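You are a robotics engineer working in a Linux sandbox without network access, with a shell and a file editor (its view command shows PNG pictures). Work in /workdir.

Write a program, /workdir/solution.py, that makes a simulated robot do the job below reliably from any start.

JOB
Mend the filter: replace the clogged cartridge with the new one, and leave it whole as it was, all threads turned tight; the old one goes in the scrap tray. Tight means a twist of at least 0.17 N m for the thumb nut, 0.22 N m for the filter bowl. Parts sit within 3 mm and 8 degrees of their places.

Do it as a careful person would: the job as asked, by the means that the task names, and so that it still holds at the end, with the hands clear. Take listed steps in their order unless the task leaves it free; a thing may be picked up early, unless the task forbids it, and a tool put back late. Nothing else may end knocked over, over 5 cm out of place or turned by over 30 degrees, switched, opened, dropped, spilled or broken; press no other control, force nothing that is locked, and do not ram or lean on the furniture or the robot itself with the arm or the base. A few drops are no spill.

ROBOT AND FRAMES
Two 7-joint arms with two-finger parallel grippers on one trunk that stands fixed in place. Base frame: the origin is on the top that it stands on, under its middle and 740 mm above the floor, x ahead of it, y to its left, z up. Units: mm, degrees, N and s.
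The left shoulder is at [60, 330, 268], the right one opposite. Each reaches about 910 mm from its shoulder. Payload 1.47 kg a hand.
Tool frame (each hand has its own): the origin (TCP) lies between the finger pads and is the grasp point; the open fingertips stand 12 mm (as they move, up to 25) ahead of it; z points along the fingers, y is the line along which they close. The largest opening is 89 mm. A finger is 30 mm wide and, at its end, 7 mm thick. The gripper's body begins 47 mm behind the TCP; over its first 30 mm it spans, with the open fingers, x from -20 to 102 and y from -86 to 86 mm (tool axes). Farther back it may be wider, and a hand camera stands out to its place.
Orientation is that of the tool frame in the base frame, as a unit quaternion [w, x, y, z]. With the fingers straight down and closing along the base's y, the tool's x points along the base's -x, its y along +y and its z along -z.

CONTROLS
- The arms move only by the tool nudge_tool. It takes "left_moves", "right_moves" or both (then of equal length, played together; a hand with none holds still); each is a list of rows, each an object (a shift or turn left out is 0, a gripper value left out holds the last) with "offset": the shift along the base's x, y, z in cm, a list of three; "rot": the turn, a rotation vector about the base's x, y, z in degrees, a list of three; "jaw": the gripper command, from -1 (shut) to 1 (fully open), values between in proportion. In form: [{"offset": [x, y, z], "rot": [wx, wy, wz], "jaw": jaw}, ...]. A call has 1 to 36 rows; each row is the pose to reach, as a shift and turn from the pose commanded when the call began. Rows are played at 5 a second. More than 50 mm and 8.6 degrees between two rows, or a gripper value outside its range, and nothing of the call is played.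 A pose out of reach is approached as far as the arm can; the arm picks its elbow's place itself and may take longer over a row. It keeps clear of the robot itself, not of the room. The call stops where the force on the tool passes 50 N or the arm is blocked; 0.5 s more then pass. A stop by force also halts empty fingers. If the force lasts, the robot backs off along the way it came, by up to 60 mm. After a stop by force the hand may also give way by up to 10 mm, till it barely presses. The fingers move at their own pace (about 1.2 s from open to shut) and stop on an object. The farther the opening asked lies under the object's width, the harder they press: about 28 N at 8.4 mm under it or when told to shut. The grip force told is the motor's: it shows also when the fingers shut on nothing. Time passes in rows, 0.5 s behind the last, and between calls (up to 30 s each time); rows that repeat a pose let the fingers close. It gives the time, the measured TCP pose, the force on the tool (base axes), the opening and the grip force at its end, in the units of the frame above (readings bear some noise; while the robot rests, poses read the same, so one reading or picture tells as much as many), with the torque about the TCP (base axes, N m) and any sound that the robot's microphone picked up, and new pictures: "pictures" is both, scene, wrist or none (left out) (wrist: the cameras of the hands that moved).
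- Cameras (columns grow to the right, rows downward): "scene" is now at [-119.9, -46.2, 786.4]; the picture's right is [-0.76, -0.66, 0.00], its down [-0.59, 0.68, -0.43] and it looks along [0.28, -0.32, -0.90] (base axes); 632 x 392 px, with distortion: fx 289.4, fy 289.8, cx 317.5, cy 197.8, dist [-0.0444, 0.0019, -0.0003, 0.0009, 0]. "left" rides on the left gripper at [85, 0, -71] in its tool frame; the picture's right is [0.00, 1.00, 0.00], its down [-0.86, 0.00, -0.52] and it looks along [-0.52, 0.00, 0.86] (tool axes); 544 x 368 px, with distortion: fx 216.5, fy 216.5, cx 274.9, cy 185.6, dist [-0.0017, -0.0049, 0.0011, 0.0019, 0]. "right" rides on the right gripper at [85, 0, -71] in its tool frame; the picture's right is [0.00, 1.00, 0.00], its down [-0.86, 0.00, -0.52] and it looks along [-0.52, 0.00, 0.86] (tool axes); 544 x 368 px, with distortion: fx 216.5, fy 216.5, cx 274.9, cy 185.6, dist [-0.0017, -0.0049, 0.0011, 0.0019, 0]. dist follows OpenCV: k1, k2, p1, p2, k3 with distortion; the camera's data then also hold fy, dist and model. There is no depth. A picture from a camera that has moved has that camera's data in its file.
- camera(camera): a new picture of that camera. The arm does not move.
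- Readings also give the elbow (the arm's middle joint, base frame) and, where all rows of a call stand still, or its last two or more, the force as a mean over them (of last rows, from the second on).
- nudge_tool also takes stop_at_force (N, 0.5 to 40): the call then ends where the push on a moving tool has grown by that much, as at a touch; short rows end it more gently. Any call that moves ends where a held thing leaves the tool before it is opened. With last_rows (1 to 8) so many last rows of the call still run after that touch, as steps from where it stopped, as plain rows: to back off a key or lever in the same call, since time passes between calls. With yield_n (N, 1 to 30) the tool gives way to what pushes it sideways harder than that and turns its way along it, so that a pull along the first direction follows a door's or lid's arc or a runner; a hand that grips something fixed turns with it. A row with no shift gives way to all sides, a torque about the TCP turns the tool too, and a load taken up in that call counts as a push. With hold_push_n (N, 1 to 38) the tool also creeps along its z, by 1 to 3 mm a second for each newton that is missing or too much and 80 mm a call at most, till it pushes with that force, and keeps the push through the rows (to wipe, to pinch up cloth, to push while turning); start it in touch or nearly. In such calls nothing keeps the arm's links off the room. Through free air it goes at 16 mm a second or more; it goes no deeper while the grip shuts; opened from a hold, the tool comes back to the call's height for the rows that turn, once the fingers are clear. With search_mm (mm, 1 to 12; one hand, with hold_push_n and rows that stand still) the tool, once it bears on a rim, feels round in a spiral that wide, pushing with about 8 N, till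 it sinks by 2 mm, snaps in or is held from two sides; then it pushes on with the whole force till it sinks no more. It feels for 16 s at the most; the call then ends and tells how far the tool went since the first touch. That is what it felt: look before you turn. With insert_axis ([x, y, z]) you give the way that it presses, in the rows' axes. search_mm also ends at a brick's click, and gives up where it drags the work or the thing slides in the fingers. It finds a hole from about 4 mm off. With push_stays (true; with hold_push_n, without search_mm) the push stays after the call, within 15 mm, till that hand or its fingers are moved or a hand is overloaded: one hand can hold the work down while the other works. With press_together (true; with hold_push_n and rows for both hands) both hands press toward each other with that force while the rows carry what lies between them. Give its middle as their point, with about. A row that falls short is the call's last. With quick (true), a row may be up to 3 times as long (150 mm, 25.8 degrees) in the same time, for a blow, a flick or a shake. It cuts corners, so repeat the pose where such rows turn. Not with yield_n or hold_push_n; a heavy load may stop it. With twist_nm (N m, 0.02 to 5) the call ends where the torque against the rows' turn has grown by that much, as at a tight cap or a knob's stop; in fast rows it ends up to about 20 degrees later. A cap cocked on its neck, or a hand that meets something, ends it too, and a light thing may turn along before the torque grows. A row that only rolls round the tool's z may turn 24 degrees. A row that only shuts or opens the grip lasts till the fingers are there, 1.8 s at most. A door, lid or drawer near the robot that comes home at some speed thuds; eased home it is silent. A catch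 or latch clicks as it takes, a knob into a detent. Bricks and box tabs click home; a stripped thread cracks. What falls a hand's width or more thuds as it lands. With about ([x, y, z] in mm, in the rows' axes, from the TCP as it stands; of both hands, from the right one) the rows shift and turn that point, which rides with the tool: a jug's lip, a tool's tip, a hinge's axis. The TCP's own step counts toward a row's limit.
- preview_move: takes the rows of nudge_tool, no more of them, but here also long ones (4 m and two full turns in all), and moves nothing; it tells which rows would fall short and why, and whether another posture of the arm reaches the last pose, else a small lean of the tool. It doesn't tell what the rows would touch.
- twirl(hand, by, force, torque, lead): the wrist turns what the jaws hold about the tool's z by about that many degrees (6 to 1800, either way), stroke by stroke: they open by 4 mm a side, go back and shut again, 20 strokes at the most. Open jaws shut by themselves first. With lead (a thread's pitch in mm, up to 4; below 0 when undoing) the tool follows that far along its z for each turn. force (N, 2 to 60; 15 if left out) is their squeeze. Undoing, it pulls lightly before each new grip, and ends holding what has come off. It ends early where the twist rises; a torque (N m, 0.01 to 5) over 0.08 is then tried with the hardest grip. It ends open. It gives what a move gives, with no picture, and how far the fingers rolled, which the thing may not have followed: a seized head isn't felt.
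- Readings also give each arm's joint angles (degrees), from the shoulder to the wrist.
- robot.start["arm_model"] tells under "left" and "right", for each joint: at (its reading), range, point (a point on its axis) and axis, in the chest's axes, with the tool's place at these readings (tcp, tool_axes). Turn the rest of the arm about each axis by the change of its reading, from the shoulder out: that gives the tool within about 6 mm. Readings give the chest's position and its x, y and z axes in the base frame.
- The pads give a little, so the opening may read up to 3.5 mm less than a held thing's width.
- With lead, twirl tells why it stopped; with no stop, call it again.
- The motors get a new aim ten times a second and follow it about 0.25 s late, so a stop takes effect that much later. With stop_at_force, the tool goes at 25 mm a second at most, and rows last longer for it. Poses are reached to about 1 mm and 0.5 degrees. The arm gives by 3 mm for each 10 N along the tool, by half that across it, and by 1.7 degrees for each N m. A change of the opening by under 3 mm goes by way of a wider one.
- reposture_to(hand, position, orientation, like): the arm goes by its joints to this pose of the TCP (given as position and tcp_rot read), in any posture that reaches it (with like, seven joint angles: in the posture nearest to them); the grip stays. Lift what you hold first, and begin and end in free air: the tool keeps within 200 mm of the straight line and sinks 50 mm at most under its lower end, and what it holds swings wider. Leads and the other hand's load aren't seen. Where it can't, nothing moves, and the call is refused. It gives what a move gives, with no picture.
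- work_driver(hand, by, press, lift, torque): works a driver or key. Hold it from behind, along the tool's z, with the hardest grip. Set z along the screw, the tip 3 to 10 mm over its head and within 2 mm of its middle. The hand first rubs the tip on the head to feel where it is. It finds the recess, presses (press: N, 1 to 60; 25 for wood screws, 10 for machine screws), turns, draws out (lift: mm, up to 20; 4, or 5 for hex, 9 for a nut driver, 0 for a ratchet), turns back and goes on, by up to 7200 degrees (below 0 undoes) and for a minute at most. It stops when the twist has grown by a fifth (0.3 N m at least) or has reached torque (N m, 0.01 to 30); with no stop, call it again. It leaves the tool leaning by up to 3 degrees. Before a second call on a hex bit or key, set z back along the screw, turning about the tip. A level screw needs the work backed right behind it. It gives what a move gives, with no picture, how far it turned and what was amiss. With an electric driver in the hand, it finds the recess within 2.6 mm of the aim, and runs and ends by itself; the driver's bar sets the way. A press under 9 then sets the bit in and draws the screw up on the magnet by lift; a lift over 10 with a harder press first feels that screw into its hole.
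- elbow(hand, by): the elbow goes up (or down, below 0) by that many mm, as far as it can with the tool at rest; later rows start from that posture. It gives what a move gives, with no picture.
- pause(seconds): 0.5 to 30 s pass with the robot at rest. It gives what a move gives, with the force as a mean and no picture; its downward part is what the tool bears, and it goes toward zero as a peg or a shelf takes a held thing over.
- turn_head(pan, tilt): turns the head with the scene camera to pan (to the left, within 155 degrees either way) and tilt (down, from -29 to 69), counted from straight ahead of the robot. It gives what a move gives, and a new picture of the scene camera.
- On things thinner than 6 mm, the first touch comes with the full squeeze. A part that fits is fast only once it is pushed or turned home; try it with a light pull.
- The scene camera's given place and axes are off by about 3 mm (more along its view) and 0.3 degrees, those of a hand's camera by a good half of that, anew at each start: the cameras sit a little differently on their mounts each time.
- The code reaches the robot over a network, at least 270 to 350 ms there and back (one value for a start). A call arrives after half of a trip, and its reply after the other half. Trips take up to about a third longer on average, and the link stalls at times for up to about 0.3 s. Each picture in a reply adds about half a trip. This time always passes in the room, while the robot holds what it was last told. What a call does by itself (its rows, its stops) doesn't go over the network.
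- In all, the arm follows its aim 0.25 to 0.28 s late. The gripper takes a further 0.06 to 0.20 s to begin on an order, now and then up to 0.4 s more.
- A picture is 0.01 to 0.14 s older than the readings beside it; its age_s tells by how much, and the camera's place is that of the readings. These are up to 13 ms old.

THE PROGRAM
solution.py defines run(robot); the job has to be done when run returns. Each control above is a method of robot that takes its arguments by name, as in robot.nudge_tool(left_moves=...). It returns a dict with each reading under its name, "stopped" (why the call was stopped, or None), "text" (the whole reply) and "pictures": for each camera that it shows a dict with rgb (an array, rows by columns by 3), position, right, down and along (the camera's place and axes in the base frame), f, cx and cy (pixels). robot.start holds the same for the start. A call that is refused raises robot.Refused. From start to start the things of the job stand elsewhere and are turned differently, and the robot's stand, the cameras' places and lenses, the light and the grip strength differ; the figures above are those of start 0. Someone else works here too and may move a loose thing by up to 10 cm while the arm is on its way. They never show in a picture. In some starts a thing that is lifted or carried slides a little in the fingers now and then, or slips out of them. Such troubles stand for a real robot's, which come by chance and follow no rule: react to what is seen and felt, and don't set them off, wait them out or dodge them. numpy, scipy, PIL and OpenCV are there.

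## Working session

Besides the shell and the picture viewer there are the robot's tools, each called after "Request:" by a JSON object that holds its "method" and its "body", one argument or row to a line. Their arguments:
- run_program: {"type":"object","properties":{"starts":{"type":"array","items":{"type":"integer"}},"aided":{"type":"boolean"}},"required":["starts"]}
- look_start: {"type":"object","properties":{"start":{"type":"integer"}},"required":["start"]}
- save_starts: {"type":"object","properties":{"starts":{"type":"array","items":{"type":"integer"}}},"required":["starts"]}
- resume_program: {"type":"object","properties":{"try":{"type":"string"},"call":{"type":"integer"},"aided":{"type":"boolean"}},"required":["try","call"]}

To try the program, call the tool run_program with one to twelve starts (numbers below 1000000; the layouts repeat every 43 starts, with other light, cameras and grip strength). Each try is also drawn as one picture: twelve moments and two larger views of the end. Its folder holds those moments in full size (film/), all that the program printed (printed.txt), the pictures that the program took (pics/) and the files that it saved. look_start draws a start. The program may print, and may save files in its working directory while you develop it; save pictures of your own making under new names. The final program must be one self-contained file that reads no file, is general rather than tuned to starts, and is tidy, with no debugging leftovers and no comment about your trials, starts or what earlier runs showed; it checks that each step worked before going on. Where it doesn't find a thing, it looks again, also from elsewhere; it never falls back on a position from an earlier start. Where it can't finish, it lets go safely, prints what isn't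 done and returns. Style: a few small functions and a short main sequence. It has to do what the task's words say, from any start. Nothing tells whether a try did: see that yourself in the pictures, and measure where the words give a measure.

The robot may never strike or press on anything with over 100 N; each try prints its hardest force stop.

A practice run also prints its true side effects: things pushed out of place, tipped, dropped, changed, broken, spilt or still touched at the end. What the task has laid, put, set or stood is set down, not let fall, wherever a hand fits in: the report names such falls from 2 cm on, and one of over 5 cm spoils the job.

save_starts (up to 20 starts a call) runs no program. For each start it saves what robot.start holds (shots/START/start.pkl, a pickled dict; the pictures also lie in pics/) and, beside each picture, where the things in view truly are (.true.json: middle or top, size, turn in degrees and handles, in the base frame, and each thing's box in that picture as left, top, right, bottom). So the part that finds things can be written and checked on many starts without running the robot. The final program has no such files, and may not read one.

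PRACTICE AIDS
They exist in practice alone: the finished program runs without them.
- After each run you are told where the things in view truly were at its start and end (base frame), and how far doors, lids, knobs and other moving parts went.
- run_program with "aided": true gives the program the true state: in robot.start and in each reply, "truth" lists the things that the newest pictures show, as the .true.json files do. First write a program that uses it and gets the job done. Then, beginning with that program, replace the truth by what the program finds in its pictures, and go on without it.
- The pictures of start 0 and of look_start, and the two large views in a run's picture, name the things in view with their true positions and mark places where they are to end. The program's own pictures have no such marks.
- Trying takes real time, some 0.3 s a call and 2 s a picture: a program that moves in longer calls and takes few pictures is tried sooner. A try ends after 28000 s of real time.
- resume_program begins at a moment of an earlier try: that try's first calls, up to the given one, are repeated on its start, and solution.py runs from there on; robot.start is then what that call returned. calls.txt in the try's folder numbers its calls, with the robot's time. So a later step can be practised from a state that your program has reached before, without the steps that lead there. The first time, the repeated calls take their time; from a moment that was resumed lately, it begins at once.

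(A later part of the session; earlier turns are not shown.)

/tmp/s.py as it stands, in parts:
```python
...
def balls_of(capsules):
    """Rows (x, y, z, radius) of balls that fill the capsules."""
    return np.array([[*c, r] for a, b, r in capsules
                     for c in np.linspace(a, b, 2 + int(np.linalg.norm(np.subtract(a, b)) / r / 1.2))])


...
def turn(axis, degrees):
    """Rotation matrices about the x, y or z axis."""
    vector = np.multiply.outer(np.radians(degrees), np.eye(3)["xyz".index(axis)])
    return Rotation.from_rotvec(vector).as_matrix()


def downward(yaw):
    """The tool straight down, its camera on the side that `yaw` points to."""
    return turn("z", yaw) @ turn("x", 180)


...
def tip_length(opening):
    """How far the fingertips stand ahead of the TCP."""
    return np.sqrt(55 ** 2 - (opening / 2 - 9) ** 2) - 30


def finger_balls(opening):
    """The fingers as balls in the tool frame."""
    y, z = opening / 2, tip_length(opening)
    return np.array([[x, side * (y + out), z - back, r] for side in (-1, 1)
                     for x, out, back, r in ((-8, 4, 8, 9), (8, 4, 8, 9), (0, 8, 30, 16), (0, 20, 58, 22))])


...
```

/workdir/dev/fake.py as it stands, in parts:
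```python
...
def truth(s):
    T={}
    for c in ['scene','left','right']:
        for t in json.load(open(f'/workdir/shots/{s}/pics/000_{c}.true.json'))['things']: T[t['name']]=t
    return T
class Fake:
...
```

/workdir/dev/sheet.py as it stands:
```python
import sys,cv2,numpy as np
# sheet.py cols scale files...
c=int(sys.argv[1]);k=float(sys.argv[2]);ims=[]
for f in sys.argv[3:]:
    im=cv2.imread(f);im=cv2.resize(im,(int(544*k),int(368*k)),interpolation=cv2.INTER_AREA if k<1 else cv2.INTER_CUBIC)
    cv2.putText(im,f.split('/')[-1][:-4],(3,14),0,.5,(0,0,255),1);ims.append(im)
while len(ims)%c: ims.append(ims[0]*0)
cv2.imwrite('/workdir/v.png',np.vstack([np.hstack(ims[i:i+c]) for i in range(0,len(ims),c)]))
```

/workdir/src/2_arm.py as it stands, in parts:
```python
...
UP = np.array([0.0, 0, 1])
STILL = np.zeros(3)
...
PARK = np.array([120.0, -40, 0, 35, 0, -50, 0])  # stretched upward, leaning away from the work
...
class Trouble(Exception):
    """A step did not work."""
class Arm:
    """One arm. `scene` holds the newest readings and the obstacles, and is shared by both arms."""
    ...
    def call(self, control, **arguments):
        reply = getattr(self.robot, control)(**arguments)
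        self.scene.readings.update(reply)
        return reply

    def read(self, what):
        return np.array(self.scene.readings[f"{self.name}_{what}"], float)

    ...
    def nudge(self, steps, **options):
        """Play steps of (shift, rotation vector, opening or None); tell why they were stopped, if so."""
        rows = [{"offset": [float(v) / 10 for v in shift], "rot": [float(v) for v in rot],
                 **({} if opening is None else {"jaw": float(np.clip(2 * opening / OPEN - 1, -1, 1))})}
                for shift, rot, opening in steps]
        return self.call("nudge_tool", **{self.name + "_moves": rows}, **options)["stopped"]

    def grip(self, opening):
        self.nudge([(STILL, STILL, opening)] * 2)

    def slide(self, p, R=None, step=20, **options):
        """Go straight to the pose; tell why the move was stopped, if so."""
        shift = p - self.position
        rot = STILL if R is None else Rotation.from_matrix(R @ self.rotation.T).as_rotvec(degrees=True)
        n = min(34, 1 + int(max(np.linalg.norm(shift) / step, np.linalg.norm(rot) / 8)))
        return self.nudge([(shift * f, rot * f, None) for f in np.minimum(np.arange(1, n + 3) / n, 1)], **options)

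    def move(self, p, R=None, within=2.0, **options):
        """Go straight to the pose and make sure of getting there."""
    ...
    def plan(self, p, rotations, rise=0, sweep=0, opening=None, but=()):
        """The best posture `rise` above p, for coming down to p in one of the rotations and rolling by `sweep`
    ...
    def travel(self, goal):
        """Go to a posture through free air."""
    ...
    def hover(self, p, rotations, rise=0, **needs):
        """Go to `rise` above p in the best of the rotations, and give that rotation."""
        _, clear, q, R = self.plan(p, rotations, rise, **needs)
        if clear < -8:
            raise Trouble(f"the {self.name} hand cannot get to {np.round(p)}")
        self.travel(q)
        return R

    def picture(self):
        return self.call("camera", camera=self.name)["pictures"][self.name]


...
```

View /workdir/v.png

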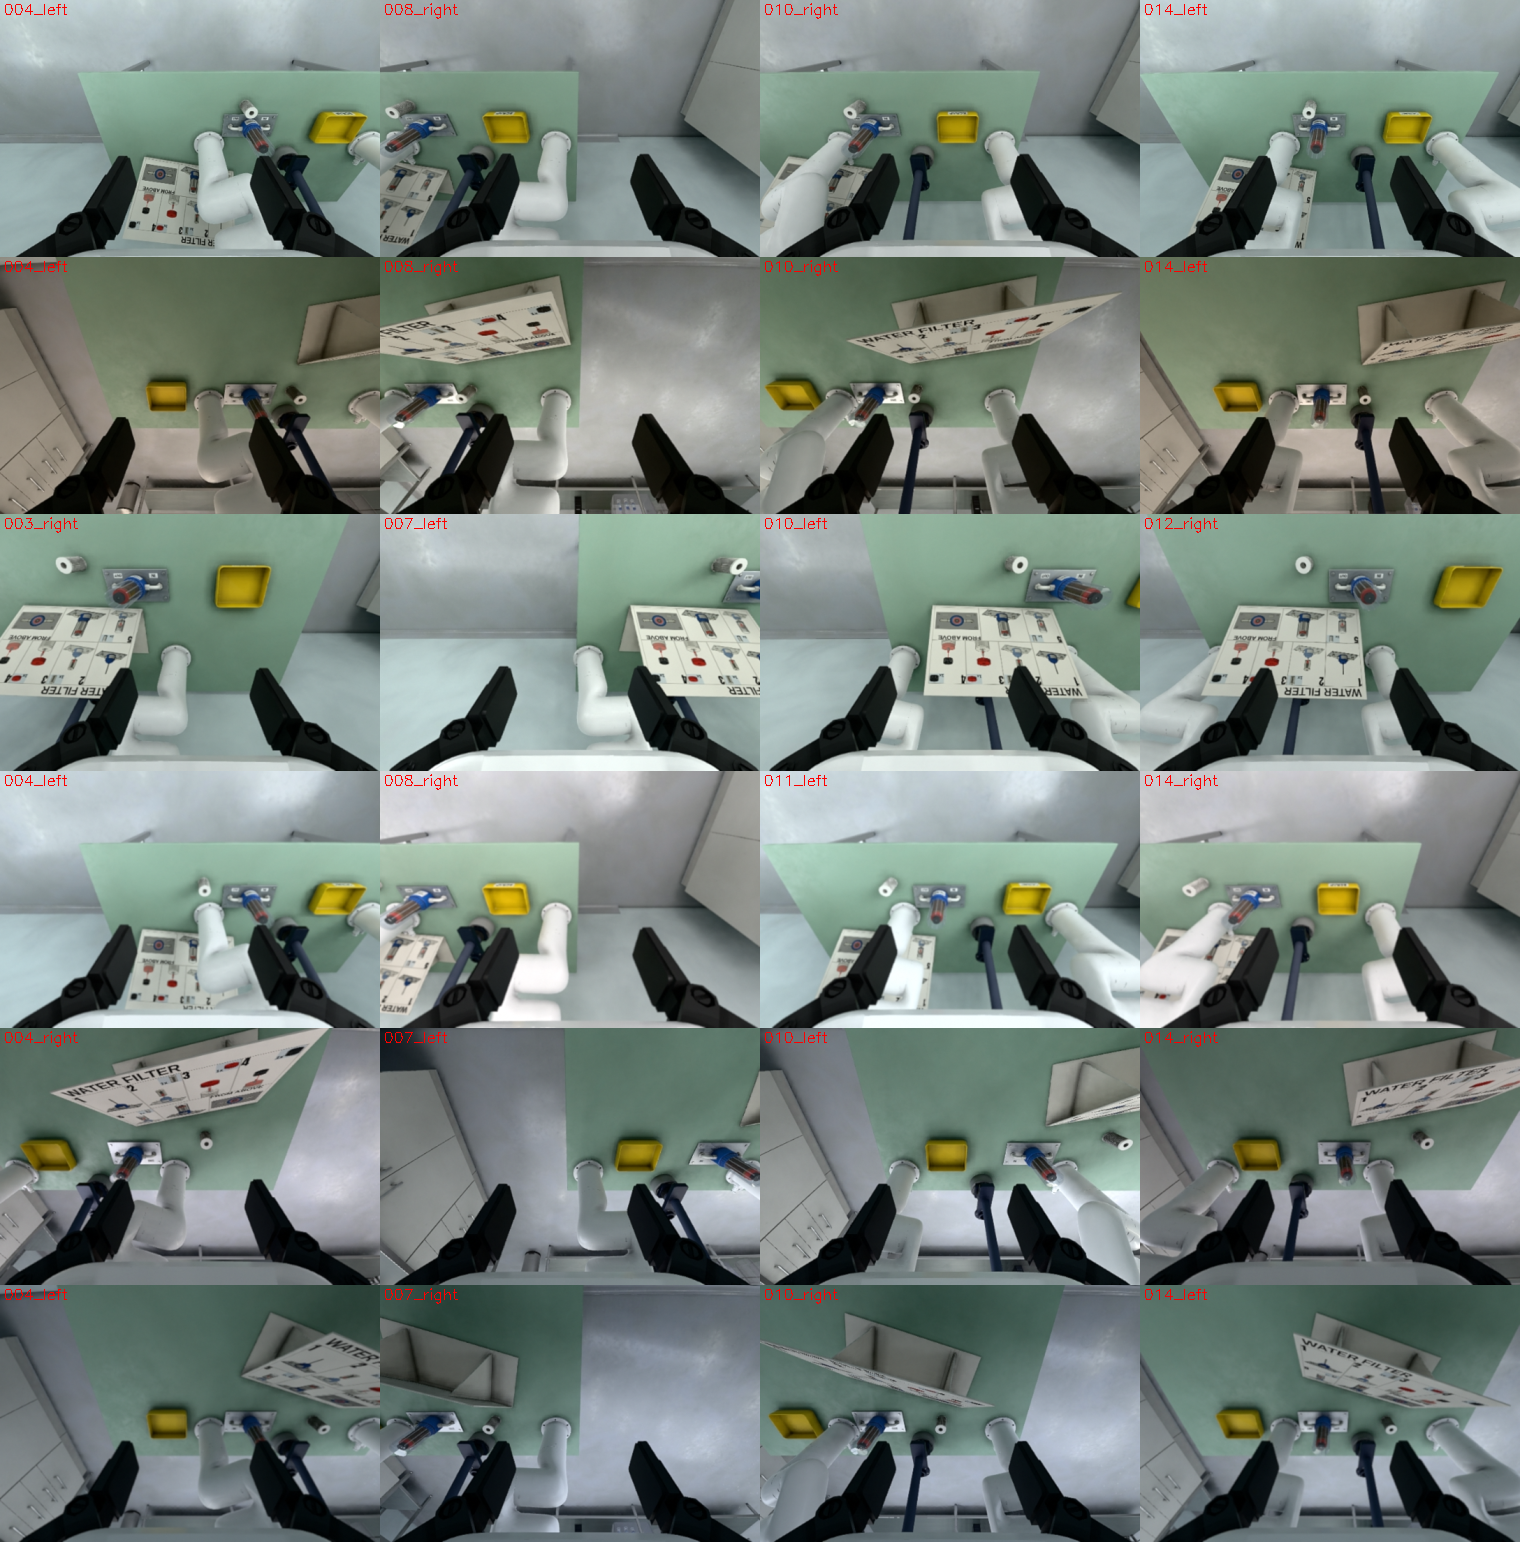

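```bash
cd /workdir; cat > dev/e6.py <<'E'

from collections import namedtuple
Part = namedtuple("Part", "name width height seat reach pitch")
BOWL = Part("filter bowl", 57, 118, 50, 44, 3.0)
NUT = Part("thumb nut", 25, 13, 143, 11, 1.0)
PLATE = Part("seal plate", 37, 11, 132, 9, 0)
OLD = Part("clogged cartridge", 40, 70, 62, 32, 0)
NEW = Part("new cartridge", 40, 70, 62, 32, 0)
def hold(part): return part.height - part.reach + tip_length(part.width)
def column(p, width, height):
    r = width / 2
    return balls_of([(p + UP * min(r / 2, height / 2), p + UP * max(height - r / 2, height / 2), r * 1.1)])
class Scene:
    def __init__(self, robot):
        self.readings = dict(robot.start); self.obstacles = {}; self.floor = 30
    def arm_balls(self, hand):
        return arm_balls(hand, self.readings[hand + "_joint angles"], finger_balls(self.readings[hand + "_gripper_width"]))[0]
YAWS = [downward(y) for y in range(0, 360, 20)]
def roll(arm, by, lead=0, rate=20, first=(), last=(), **o):
    n = 1 + int(abs(by) / rate)
    return arm.nudge([*first, *((UP * lead * i / n, UP * by * i / n, None) for i in range(1, n + 1)), *((UP * (lead + dz), UP * by, w) for dz, w in last)], **o)
def over_filter(arm, axis, part, z, rise):
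    for sweep in (75, 55, 40, 25) if part.pitch else (0,):
        _, clear, q, R = arm.plan(axis + UP * z, YAWS, rise, sweep, part.width + 14, ['filter'])
        if clear > 3: break
    LOG.say('plan', part.name, sweep, clear, q)
    arm.travel(q)
    return R, sweep
def unscrew(arm, axis, part, R, sweep):
    z = part.seat + hold(part)
    roll(arm, -sweep)
    for k in range(30):
        arm.move(axis + UP * z, turn('z', -sweep) @ R, within=.4)
        lead = part.pitch * 2 * sweep / 360
        roll(arm, 2 * sweep, lead + .7, first=[(STILL, STILL, 0)], last=[(2.3, None)] * 4)
        z += lead
        if k % 2 == 0: arm.picture()
        if not arm.slide(arm.position + UP * 7, step=2, stop_at_force=6): return
        arm.grip(part.width + 14)
        roll(arm, -2 * sweep)
    raise Trouble('no')
def take_off(arm, axis, part):
    z = part.seat + hold(part)
    arm.grip(part.width + 14)
    R, sweep = over_filter(arm, axis, part, z, 225 - z)
    arm.move(axis + UP * 225, R, within=.5); arm.picture()
    arm.move(axis + UP * z, R, stop_at_force=6, step=5); arm.picture()
    if part.pitch: unscrew(arm, axis, part, R, sweep)
    else:
        arm.move(axis + UP * z, R, within=.4); arm.grip(0)
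    arm.picture()
    arm.move(axis + UP * (190 + hold(part)), stop_at_force=15, step=5); arm.picture()
    arm.load = column(STILL, part.width, part.height) * [1, 1, -1, 1] + [0, 0, hold(part), 0]
def set_down(arm, spot, part):
    p = spot + UP * hold(part)
    R = arm.hover(p, YAWS, 70)
    arm.picture()
    arm.move(p + UP * 6, R, stop_at_force=5, step=5)
    arm.slide(p - UP * 6, step=.8, stop_at_force=3)
    arm.picture()
    arm.grip(part.width + 20); arm.load = arm.load[:0]
    arm.move(p + UP * 70, R); arm.picture()
    arm.scene.obstacles[part.name] = column(spot, part.width, part.height)
def run(robot):
    scene = Scene(robot)
    axis = np.array(robot.truth['filter bowl']['centre']) * [1, 1, 0]
    scene.obstacles['filter'] = column(axis, 64, 168)
    scene.obstacles[NEW.name] = column(np.array(robot.truth[NEW.name]['centre']) * [1, 1, 0], 40, 70)
    arm, other = Arm(robot, 'left', scene), Arm(robot, 'right', scene)
    scene.floor = 285; other.travel(PARK); scene.floor = 30
    for part, spot in ((BOWL, (150, -260, 0)), (NUT, (140, -130, 0)), (PLATE, (140, -50, 0)), (OLD, (-130, -230, 0))):
        take_off(arm, axis, part)
        set_down(arm, np.array(spot, float), part)
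    arm.hover(axis + UP * 225, YAWS); arm.picture(); arm.call('camera', camera='scene')
    arm.move(axis + UP * 160); arm.picture()
E
cat > dev/ft.py <<'E'
import sys,time; sys.path.insert(0,'/workdir/dev')
from fake import *
G={}; exec(open(sys.argv[1]).read(),G)
class L:
    def say(s,*a): print(*a)
G['LOG']=L()
for s in map(int,sys.argv[2:]):
    r=Fake(s,G); r.truth=truth(s); t=time.time()
    try: G['run'](r)
    finally: print(s,r.n,round(time.time()-t,1),max(x[3] for x in r.trace)); print(r.trace[:8])
E
cat src/1_body.py src/2_arm.py dev/e6.py > /tmp/s.py; python3 dev/ft.py /tmp/s.py 0 2>&1 | tail; cat /tmp/s.py dev/log.py > solution.py
```

```text
0 15 1.1 171
[('right', [-15, -37, 16, 110, 9, 59, 117], [470, -263, 588], 46), ('right', [19, -38, 12, 91, 7, 32, 88], [313, -95, 887], 94), ('right', [53, -39, 8, 72, 5, 5, 59], [45, -226, 1095], 141), ('right', [86, -39, 4, 54, 2, -23, 29], [27, -575, 1112], 171), ('right', [120, -40, 0, 35, 0, -50, 0], [311, -764, 940], 124), ('left', [51, -4, 4, 97, 0, 88, -125], [318, -40, 381], 0), ('left', [58, 6, 41, 94, -4, 81, -80], [0, -170, 330], 0), ('left', [68, 8, 30, 109, -4, 64, -80], [0, -170, 225], 0)]
Traceback (most recent call last):
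  File "/workdir/dev/ft.py", line 9, in <module>
    try: G['run'](r)
         ~~~~~~~~^^^
  File "<string>", line 374, in run
  File "<string>", line 357, in set_down
  File "<string>", line 293, in hover
Trouble: the left hand cannot get to [ 150. -260.   95.]
```

```bash
cd /workdir; sed -i 's/(150, -260, 0)/(155, -200, 0)/; s/(140, -130, 0)/(150, -100, 0)/; s/(140, -50, 0)/(150, -20, 0)/' dev/e6.py; cat src/1_body.py src/2_arm.py dev/e6.py > /tmp/s.py; python3 dev/ft.py /tmp/s.py 0 2>&1 | tail | cut -c1-200; cat /tmp/s.py dev/log.py > solution.py
```

```text
plan filter bowl 75 26.678653905739495 [ 67.90042664   7.61803099  30.44305036 109.44076751  -4.28427283
  64.04469434 -80.        ]
plan thumb nut 75 21.41793843699753 [ 67.90042664   7.61803099  30.44305036 109.44076751  -4.28427283
  64.04469434 -80.        ]
plan seal plate 0 43.256576350421454 [ 67.90042664   7.61803099  30.44305036 109.44076751  -4.28427283
  64.04469434  80.        ]
plan clogged cartridge 0 38.79541277619376 [ 67.90042664   7.61803099  30.44305036 109.44076751  -4.28427283
  64.04469434  80.        ]
0 79 10.1 171
[('right', [-15, -37, 16, 110, 9, 59, 117], [470, -263, 588], 46), ('right', [19, -38, 12, 91, 7, 32, 88], [313, -95, 887], 94), ('right', [53, -39, 8, 72, 5, 5, 59], [45, -226, 1095], 141), ('right',
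```

Request:
{"method": "run_program", "body": {
  "starts": [0],
  "aided": true
}}

```text
start 0: the program ran to its end; ended at 543 s after 296 calls; force stops 0; side effects: none; picture: runs/012_start0/film.png
truly, at the start (base frame, mm): new cartridge middle [109.0, 79.0, 35.0], turned 99.0 degrees; seal plate middle [0.0, -170.0, 137.0], turned 90.0 degrees; thumb nut middle [0.0, -170.0, 149.0], turned 90.0 degrees; filter bowl middle [0.0, -170.0, 109.0], turned 90.0 degrees; clogged cartridge middle [0.0, -170.0, 97.0], turned 90.0 degrees; scrap tray top [0.0, -500.0, 4.0], turned 90.0 degrees
truly, at the end (base frame, mm): new cartridge middle [109.0, 79.0, 35.0], turned 99.0 degrees; seal plate middle [150.0, -20.0, 6.0], turned 47.0 degrees; thumb nut middle [151.0, -100.0, 7.0], turned -116.0 degrees; filter bowl middle [155.0, -200.0, 59.0], turned -124.0 degrees; clogged cartridge middle [-132.0, -229.0, 35.0], turned 69.0 degrees; scrap tray middle [0.0, -500.0, 20.0], turned 90.0 degrees; leaflet middle [-247.0, 127.0, 133.0], turned 110.0 degrees
```

```bash
cd /workdir; cut -c1-230 runs/012_start0/log.txt | grep -v camera | sed -n '1,34p'
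```

```text
1 t2 r repose<travel [ 470.5 -263.1  587.3] yaw-109 tilt46 F [ 0.4 -0.1  0. ] Tz 0.01 w 88.8 0.1 q [-16, -37, 16, 109, 10, 60, 117] qerr1    
2 t3 r repose<travel [312.9 -94.8 886.9] yaw-58 tilt94 F [ 0.2  0.1 -1. ] Tz -0.01 w 88.8 0.1 q [17, -38, 12, 91, 9, 32, 87] qerr2    
3 t5 r repose<travel [  44.4 -226.8 1095.1] yaw-53 tilt141 F [ 0.  -0.8 -1.1] Tz 0.01 w 88.8 0.1 q [52, -39, 8, 72, 7, 5, 58] qerr2    
4 t7 r repose<travel [  26.6 -573.6 1112.3] yaw-59 tilt172 F [0.2 0.4 0.2] Tz 0.0 w 88.8 0.1 q [83, -39, 0, 54, -1, -23, 38] qerr9    
5 t9 r repose<travel [ 311.1 -763.1  939.9] yaw-60 tilt125 F [-0.3  0.2 -0.6] Tz 0.02 w 88.8 0.1 q [119, -41, -3, 36, 2, -50, 3] qerr3    
6 t11 l grip<take_off [317.9 -39.8 380.9] yaw180 tilt0 F [-0.1  0.1  0. ] Tz -0.01 w 70.7 0.1 q      [50.0, -300.0]
plan filter bowl 75 26.678653905739495 [ 67.9   7.6  30.4 109.4  -4.3  64.  -80. ]
7 t14 l repose<travel<over_filter<take_off [   1.2 -169.7  329.9] yaw180 tilt0 F [ 0.3 -0.3  0.2] Tz 0.0 w 70.7 0.1 q [58, 6, 41, 94, -4, 81, -80] qerr0    
8 t16 l repose<travel<over_filter<take_off [   0.3 -170.4  224.7] yaw180 tilt0 F [-1.1  0.8 -0.1] Tz -0.02 w 70.7 0.1 q [67, 8, 32, 109, -5, 64, -80] qerr1    
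9 t18 l slide<move<take_off [   0.6 -169.7  225. ] yaw-180 tilt0 F [-0.   0.1 -0.4] Tz 0.0 w 70.7 0.1 q      [130.0, -250.0]
10 t19 l slide<move<take_off [  -0.2 -170.3  226.1] yaw180 tilt0 F [0.5 0.1 0.2] Tz 0.02 w 70.7 0.0 q      [130.0, -250.0]
11 t21 l slide<move<take_off [  -0.2 -170.2  225. ] yaw180 tilt0 F [ 0.  -0.3 -0.2] Tz -0.03 w 70.7 0.0 q      [130.0, -250.0]
13 t26 l slide<move<take_off [   0.2 -169.5  144.9] yaw-180 tilt0 F [-0.1 -0.1  0. ] Tz -0.02 w 70.7 0.1 q   {'stop_at_force': 6}   [130.0, -260.0]
15 t28 l roll<unscrew<take_off [   0.3 -169.5  145.3] yaw105 tilt0 F [0.  0.5 0.3] Tz -0.02 w 70.7 0.1 q      [50.0, -330.0]
16 t29 l slide<move<unscrew<take_off [  -0.4 -170.4  145.3] yaw105 tilt0 F [0.2 0.  0. ] Tz -0.01 w 70.7 0.1 q      [50.0, -330.0]
17 t30 l slide<move<unscrew<take_off [  -0.4 -170.3  145.2] yaw105 tilt0 F [ 0.   0.2 -0.2] Tz -0.01 w 70.7 0.1 q      [50.0, -330.0]
18 t32 l slide<move<unscrew<take_off [  -0.4 -170.3  145.2] yaw105 tilt0 F [0.3 0.2 0.3] Tz -0.03 w 70.7 0.1 q      [50.0, -330.0]
19 t33 l slide<move<unscrew<take_off [   0.4 -169.4  145.3] yaw105 tilt0 F [-0.2 -0.   0.1] Tz -0.02 w 70.7 0.0 q      [50.0, -330.0]
20 t37 l roll<unscrew<take_off [  -0.2 -170.5  146.8] yaw-105 tilt0 F [-3.6 -7.7 -7.7] Tz -0.02 w 56.6 27.5 q      [200.0, -180.0]
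22 t39 l slide<unscrew<take_off [  -0.2 -170.5  146.8] yaw-105 tilt1 F [-2.7 -2.8 -0.5] Tz -0.02 w 56.6 27.2 q   {'stop_at_force': 6} STOP 3 (left hand): the force on the tool changed by as much as w  [200.0, -180.0]
23 t41 l grip<unscrew<take_off [   0.9 -168.6  147.1] yaw-105 tilt0 F [-0.6 -0.4 -0.2] Tz 0.01 w 70.7 0.0 q      [200.0, -180.0]
24 t43 l roll<unscrew<take_off [   1.2 -169.   146.9] yaw105 tilt0 F [0.8 0.1 0.1] Tz 0.03 w 70.7 0.2 q      [50.0, -330.0]
25 t45 l slide<move<unscrew<take_off [  -0.1 -170.5  146.9] yaw105 tilt0 F [-0.1 -0.3  0.4] Tz -0.02 w 70.7 0.1 q      [50.0, -330.0]
26 t46 l slide<move<unscrew<take_off [   0.2 -169.7  146.6] yaw105 tilt0 F [0.2 0.1 0.1] Tz 0.04 w 70.7 0.1 q      [50.0, -330.0]
27 t50 l roll<unscrew<take_off [   0.2 -170.1  148. ] yaw-105 tilt0 F [ 0.3 -5.5 -5.9] Tz -0.06 w 56.8 26.9 q      [200.0, -40.0]
28 t52 l slide<unscrew<take_off [   0.2 -170.2  148. ] yaw-105 tilt0 F [-0.1 -1.   0.5] Tz 0.09 w 56.8 27.2 q   {'stop_at_force': 6} STOP 3 (left hand): the force on the tool changed by as much as w  [200.0, -180.0]
29 t53 l grip<unscrew<take_off [  -0.6 -169.3  147.9] yaw-105 tilt0 F [ 0.  -0.3 -0.2] Tz -0.02 w 71.4 0.0 q      [200.0, -180.0]
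30 t56 l roll<unscrew<take_off [  -0.2 -169.3  147.6] yaw105 tilt0 F [ 0.3  0.  -0.1] Tz -0.01 w 71.4 0.1 q      [50.0, -330.0]
31 t57 l slide<move<unscrew<take_off [  -0.2 -170.6  148.1] yaw105 tilt0 F [-0.1 -0.1  0.2] Tz 0.02 w 71.4 0.1 q      [50.0, -330.0]
32 t59 l slide<move<unscrew<take_off [  -0.  -169.1  148.2] yaw105 tilt0 F [ 0.1 -0.2 -0.1] Tz 0.02 w 71.4 0.0 q      [50.0, -330.0]
33 t60 l slide<move<unscrew<take_off [  -0.1 -170.3  147.9] yaw105 tilt0 F [ 0.1 -0.2 -0.2] Tz -0.01 w 71.4 0.0 q      [50.0, -330.0]
34 t64 l roll<unscrew<take_off [   0.1 -169.5  149.2] yaw-105 tilt0 F [-1.8 -0.1 -9.3] Tz 0.04 w 56.5 27.4 q      [200.0, -20.0]
36 t66 l slide<unscrew<take_off [  -0.  -169.5  149.2] yaw-105 tilt0 F [-1.2  3.3 -4.6] Tz 0.02 w 56.5 27.2 q   {'stop_at_force': 6} STOP 4 (left hand): the force on the tool changed by as much as w  [200.0, -180.0]
37 t68 l grip<unscrew<take_off [   0.1 -169.6  149.3] yaw-105 tilt0 F [-0.4  0.9 -1.1] Tz 0.0 w 70.6 0.0 q      [200.0, -180.0]
```

```bash
cd /workdir; grep -E 'roll<unscrew.*w [0-9.]+ 2[0-9]|slide<unscrew|slide<set_down|grip<take_off|grip<set_down' runs/012_start0/log.txt | sed -e 's/<take_off//; s/<unscrew//; s/tilt0//; s/q  .*STOP/STOP/; s/(left hand).*//; s/ q  .*//' | awk 'NR<=16 && NR>=13 || NR>=17 && NR<=26 || NR>=44'| cut -c1-120; grep camera runs/012_start0/log.txt | grep unscrew | grep -o "('thumb[^)]*)" | tr '\n' ' ' | cut -c1-900; python3 dev/sheet.py 4 .7 $(grep camera runs/012_start0/log.txt | grep -v unscrew | awk '{print $1}' | while read n; do python3 -c "
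import pickle,cv2,glob
f=glob.glob('runs/012_start0/p%03d?.pkl'%$n)[0];cv2.imwrite('/tmp/c$n.png',pickle.load(open(f,'rb'))['pic']['rgb'][:,:,::-1]);print('/tmp/c$n.png')"; done | sed -n '1p;5,7p;8,14p;15p;17p;19,21p;22p;24p;27,31p')
```

```text
59 t110 l slide [  -0.4 -170.   152.8] yaw-105  F [ 0.  -1.6  0.7] Tz 0.07 w 56.2 26.5 STOP 3 
66 t124 l roll [  -0.2 -170.4  155.2] yaw-105  F [ 1.  -4.9 -4.3] Tz -0.03 w 56.3 27.4
68 t126 l slide [  -0.2 -170.4  155.2] yaw-105  F [-0.7 -1.3  0.1] Tz 0.07 w 56.3 27.5 STOP 3 
75 t140 l roll [  -0.1 -169.8  157.6] yaw-105  F [ 0.3  0.1 -0.7] Tz -0.02 w 56.8 27.2
76 t142 l slide [   0.2 -169.7  165.8] yaw-105  F [ 0.1 -0.1 -0.8] Tz 0.0 w 56.8 27.1
84 t160 l slide<set_down [ 155.1 -200.8   96.2] yaw-80  F [ 0.4 -0.1 -0.1] Tz -0.01 w 56.8 26.9 STOP 11 
86 t162 l grip<set_down [ 155.1 -200.8   96.2] yaw-80  F [0.4 0.1 0.2] Tz -0.02 w 77.2 0.1
89 t167 l grip [ 154.2 -198.4  165.5] yaw-80  F [-0.2 -0.   0.1] Tz 0.02 w 39.1 0.0
104 t194 l roll [   0.  -169.2  170.6] yaw-105  F [-0.6 -1.4 -5.1] Tz 0.04 w 23.8 28.1
106 t196 l slide [   0.  -169.2  170.6] yaw-105  F [ 0.6  2.3 -0.1] Tz 0.02 w 23.8 27.9 STOP 3 
113 t210 l roll [  -0.1 -170.5  170. ] yaw-105  F [-0.6 -3.1 -4.5] Tz 0.01 w 24.3 28.1
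114 t212 l slide [  -0.1 -170.5  170. ] yaw-105  F [-0.2  1.1  0.1] Tz 0.06 w 24.3 27.8 STOP 3 
121 t226 l roll [   0.  -169.6  171.7] yaw-105  F [ 2.1 -0.1 -6.3] Tz -0.03 w 23.7 27.9
123 t228 l slide [   0.  -169.6  171.8] yaw-105  F [ 2.   1.6 -3.2] Tz 0.02 w 23.7 28.3 STOP 4 
192 t358 l slide [   0.1 -169.9  175. ] yaw-105  F [-1.9  2.  -0.2] Tz 0.0 w 24.2 28.1 STOP 4 
198 t370 l roll [  -0.1 -170.   175.6] yaw-105  F [-2.1 -1.6 -6.3] Tz -0.03 w 24.2 27.7
200 t372 l slide [  -0.1 -170.   175.6] yaw-105  F [-1.3  0.7  0.5] Tz 0.02 w 24.2 28.0 STOP 3 
207 t386 l roll [   0.  -170.1  175.7] yaw-105  F [-0.4 -7.3 -4. ] Tz -0.03 w 23.8 28.0
208 t387 l slide [   0.  -170.1  175.7] yaw-105  F [-0.9 -4.2 -0.3] Tz -0.02 w 23.8 28.0 STOP 3 
215 t401 l roll [  -0.3 -170.4  178.8] yaw-104 tilt1 F [ 0.5  3.1 -0.4] Tz 0.01 w 24.1 28.0
217 t404 l slide [  -0.2 -170.9  186.9] yaw-105  F [-0.1 -0.2 -0.4] Tz 0.01 w 24.1 28.2
226 t420 l slide<set_down [150.4 -99.8  27.3] yaw-40  F [ 0.8 -0.1  1.4] Tz -0.03 w 24.1 27.8 STOP 9 
228 t423 l grip<set_down [150.3 -99.8  27.3] yaw-40  F [-0.   0.3  0. ] Tz 0.04 w 45.2 0.0
231 t427 l grip [149.9 -99.4  96.7] yaw-40  F [ 0.2 -0.1  0.2] Tz 0.01 w 51.9 0.1
246 t450 l grip [   0.2 -169.7  158.2] yaw-20  F [ 0.1 -0.1 -0. ] Tz -0.02 w 36.4 28.1
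256 t469 l slide<set_down [149.1 -21.   25.8] yaw-60  F [0.2 0.2 0.8] Tz 0.01 w 36.2 27.8 STOP 10 
258 t471 l grip<set_down [150.1 -20.2  25.9] yaw-60  F [-0.1 -0.1  0. ] Tz 0.01 w 57.2 0.0
261 t475 l grip [150.2 -20.3  96.3] yaw-60  F [ 0.1  0.1 -0.1] Tz -0.02 w 54.1 0.0
276 t502 l grip [   0.6 -170.4  124.1] yaw-20  F [0.1 0.  0.1] Tz 0.02 w 39.2 27.4
285 t521 l slide<set_down [-131.3 -230.    62.3] yaw-40  F [-0.7 -0.8 -0.5] Tz 0.01 w 39.2 28.0 STOP 9 
287 t523 l grip<set_down [-131.2 -229.9   62.3] yaw-40  F [-0.2  0.3 -0.1] Tz 0.0 w 60.4 0.1
('thumb', [0.0, -170.0, 149.0], 90.0, 0) ('thumb', [0.0, -170.0, 149.0], 90.0, 0) ('thumb', [0.0, -170.0, 149.0], 90.0, 0) ('thumb', [0.0, -170.0, 149.0], 90.0, 0) ('thumb', [0.0, -170.0, 150.0], -120.0, 0) ('thumb', [0.0, -170.0, 151.0], -180.0, 0) ('thumb', [0.0, -170.0, 152.0], 120.0, 0) ('thumb', [0.0, -170.0, 152.0], 61.0, 0) ('thumb', [0.0, -170.0, 153.0], 1.0, 0) ('thumb', [0.0, -170.0, 154.0], -60.0, 0) ('thumb', [0.0, -170.0, 155.0], -120.0, 0) ('thumb', [0.0, -171.0, 158.0], 180.0, 0) 
```

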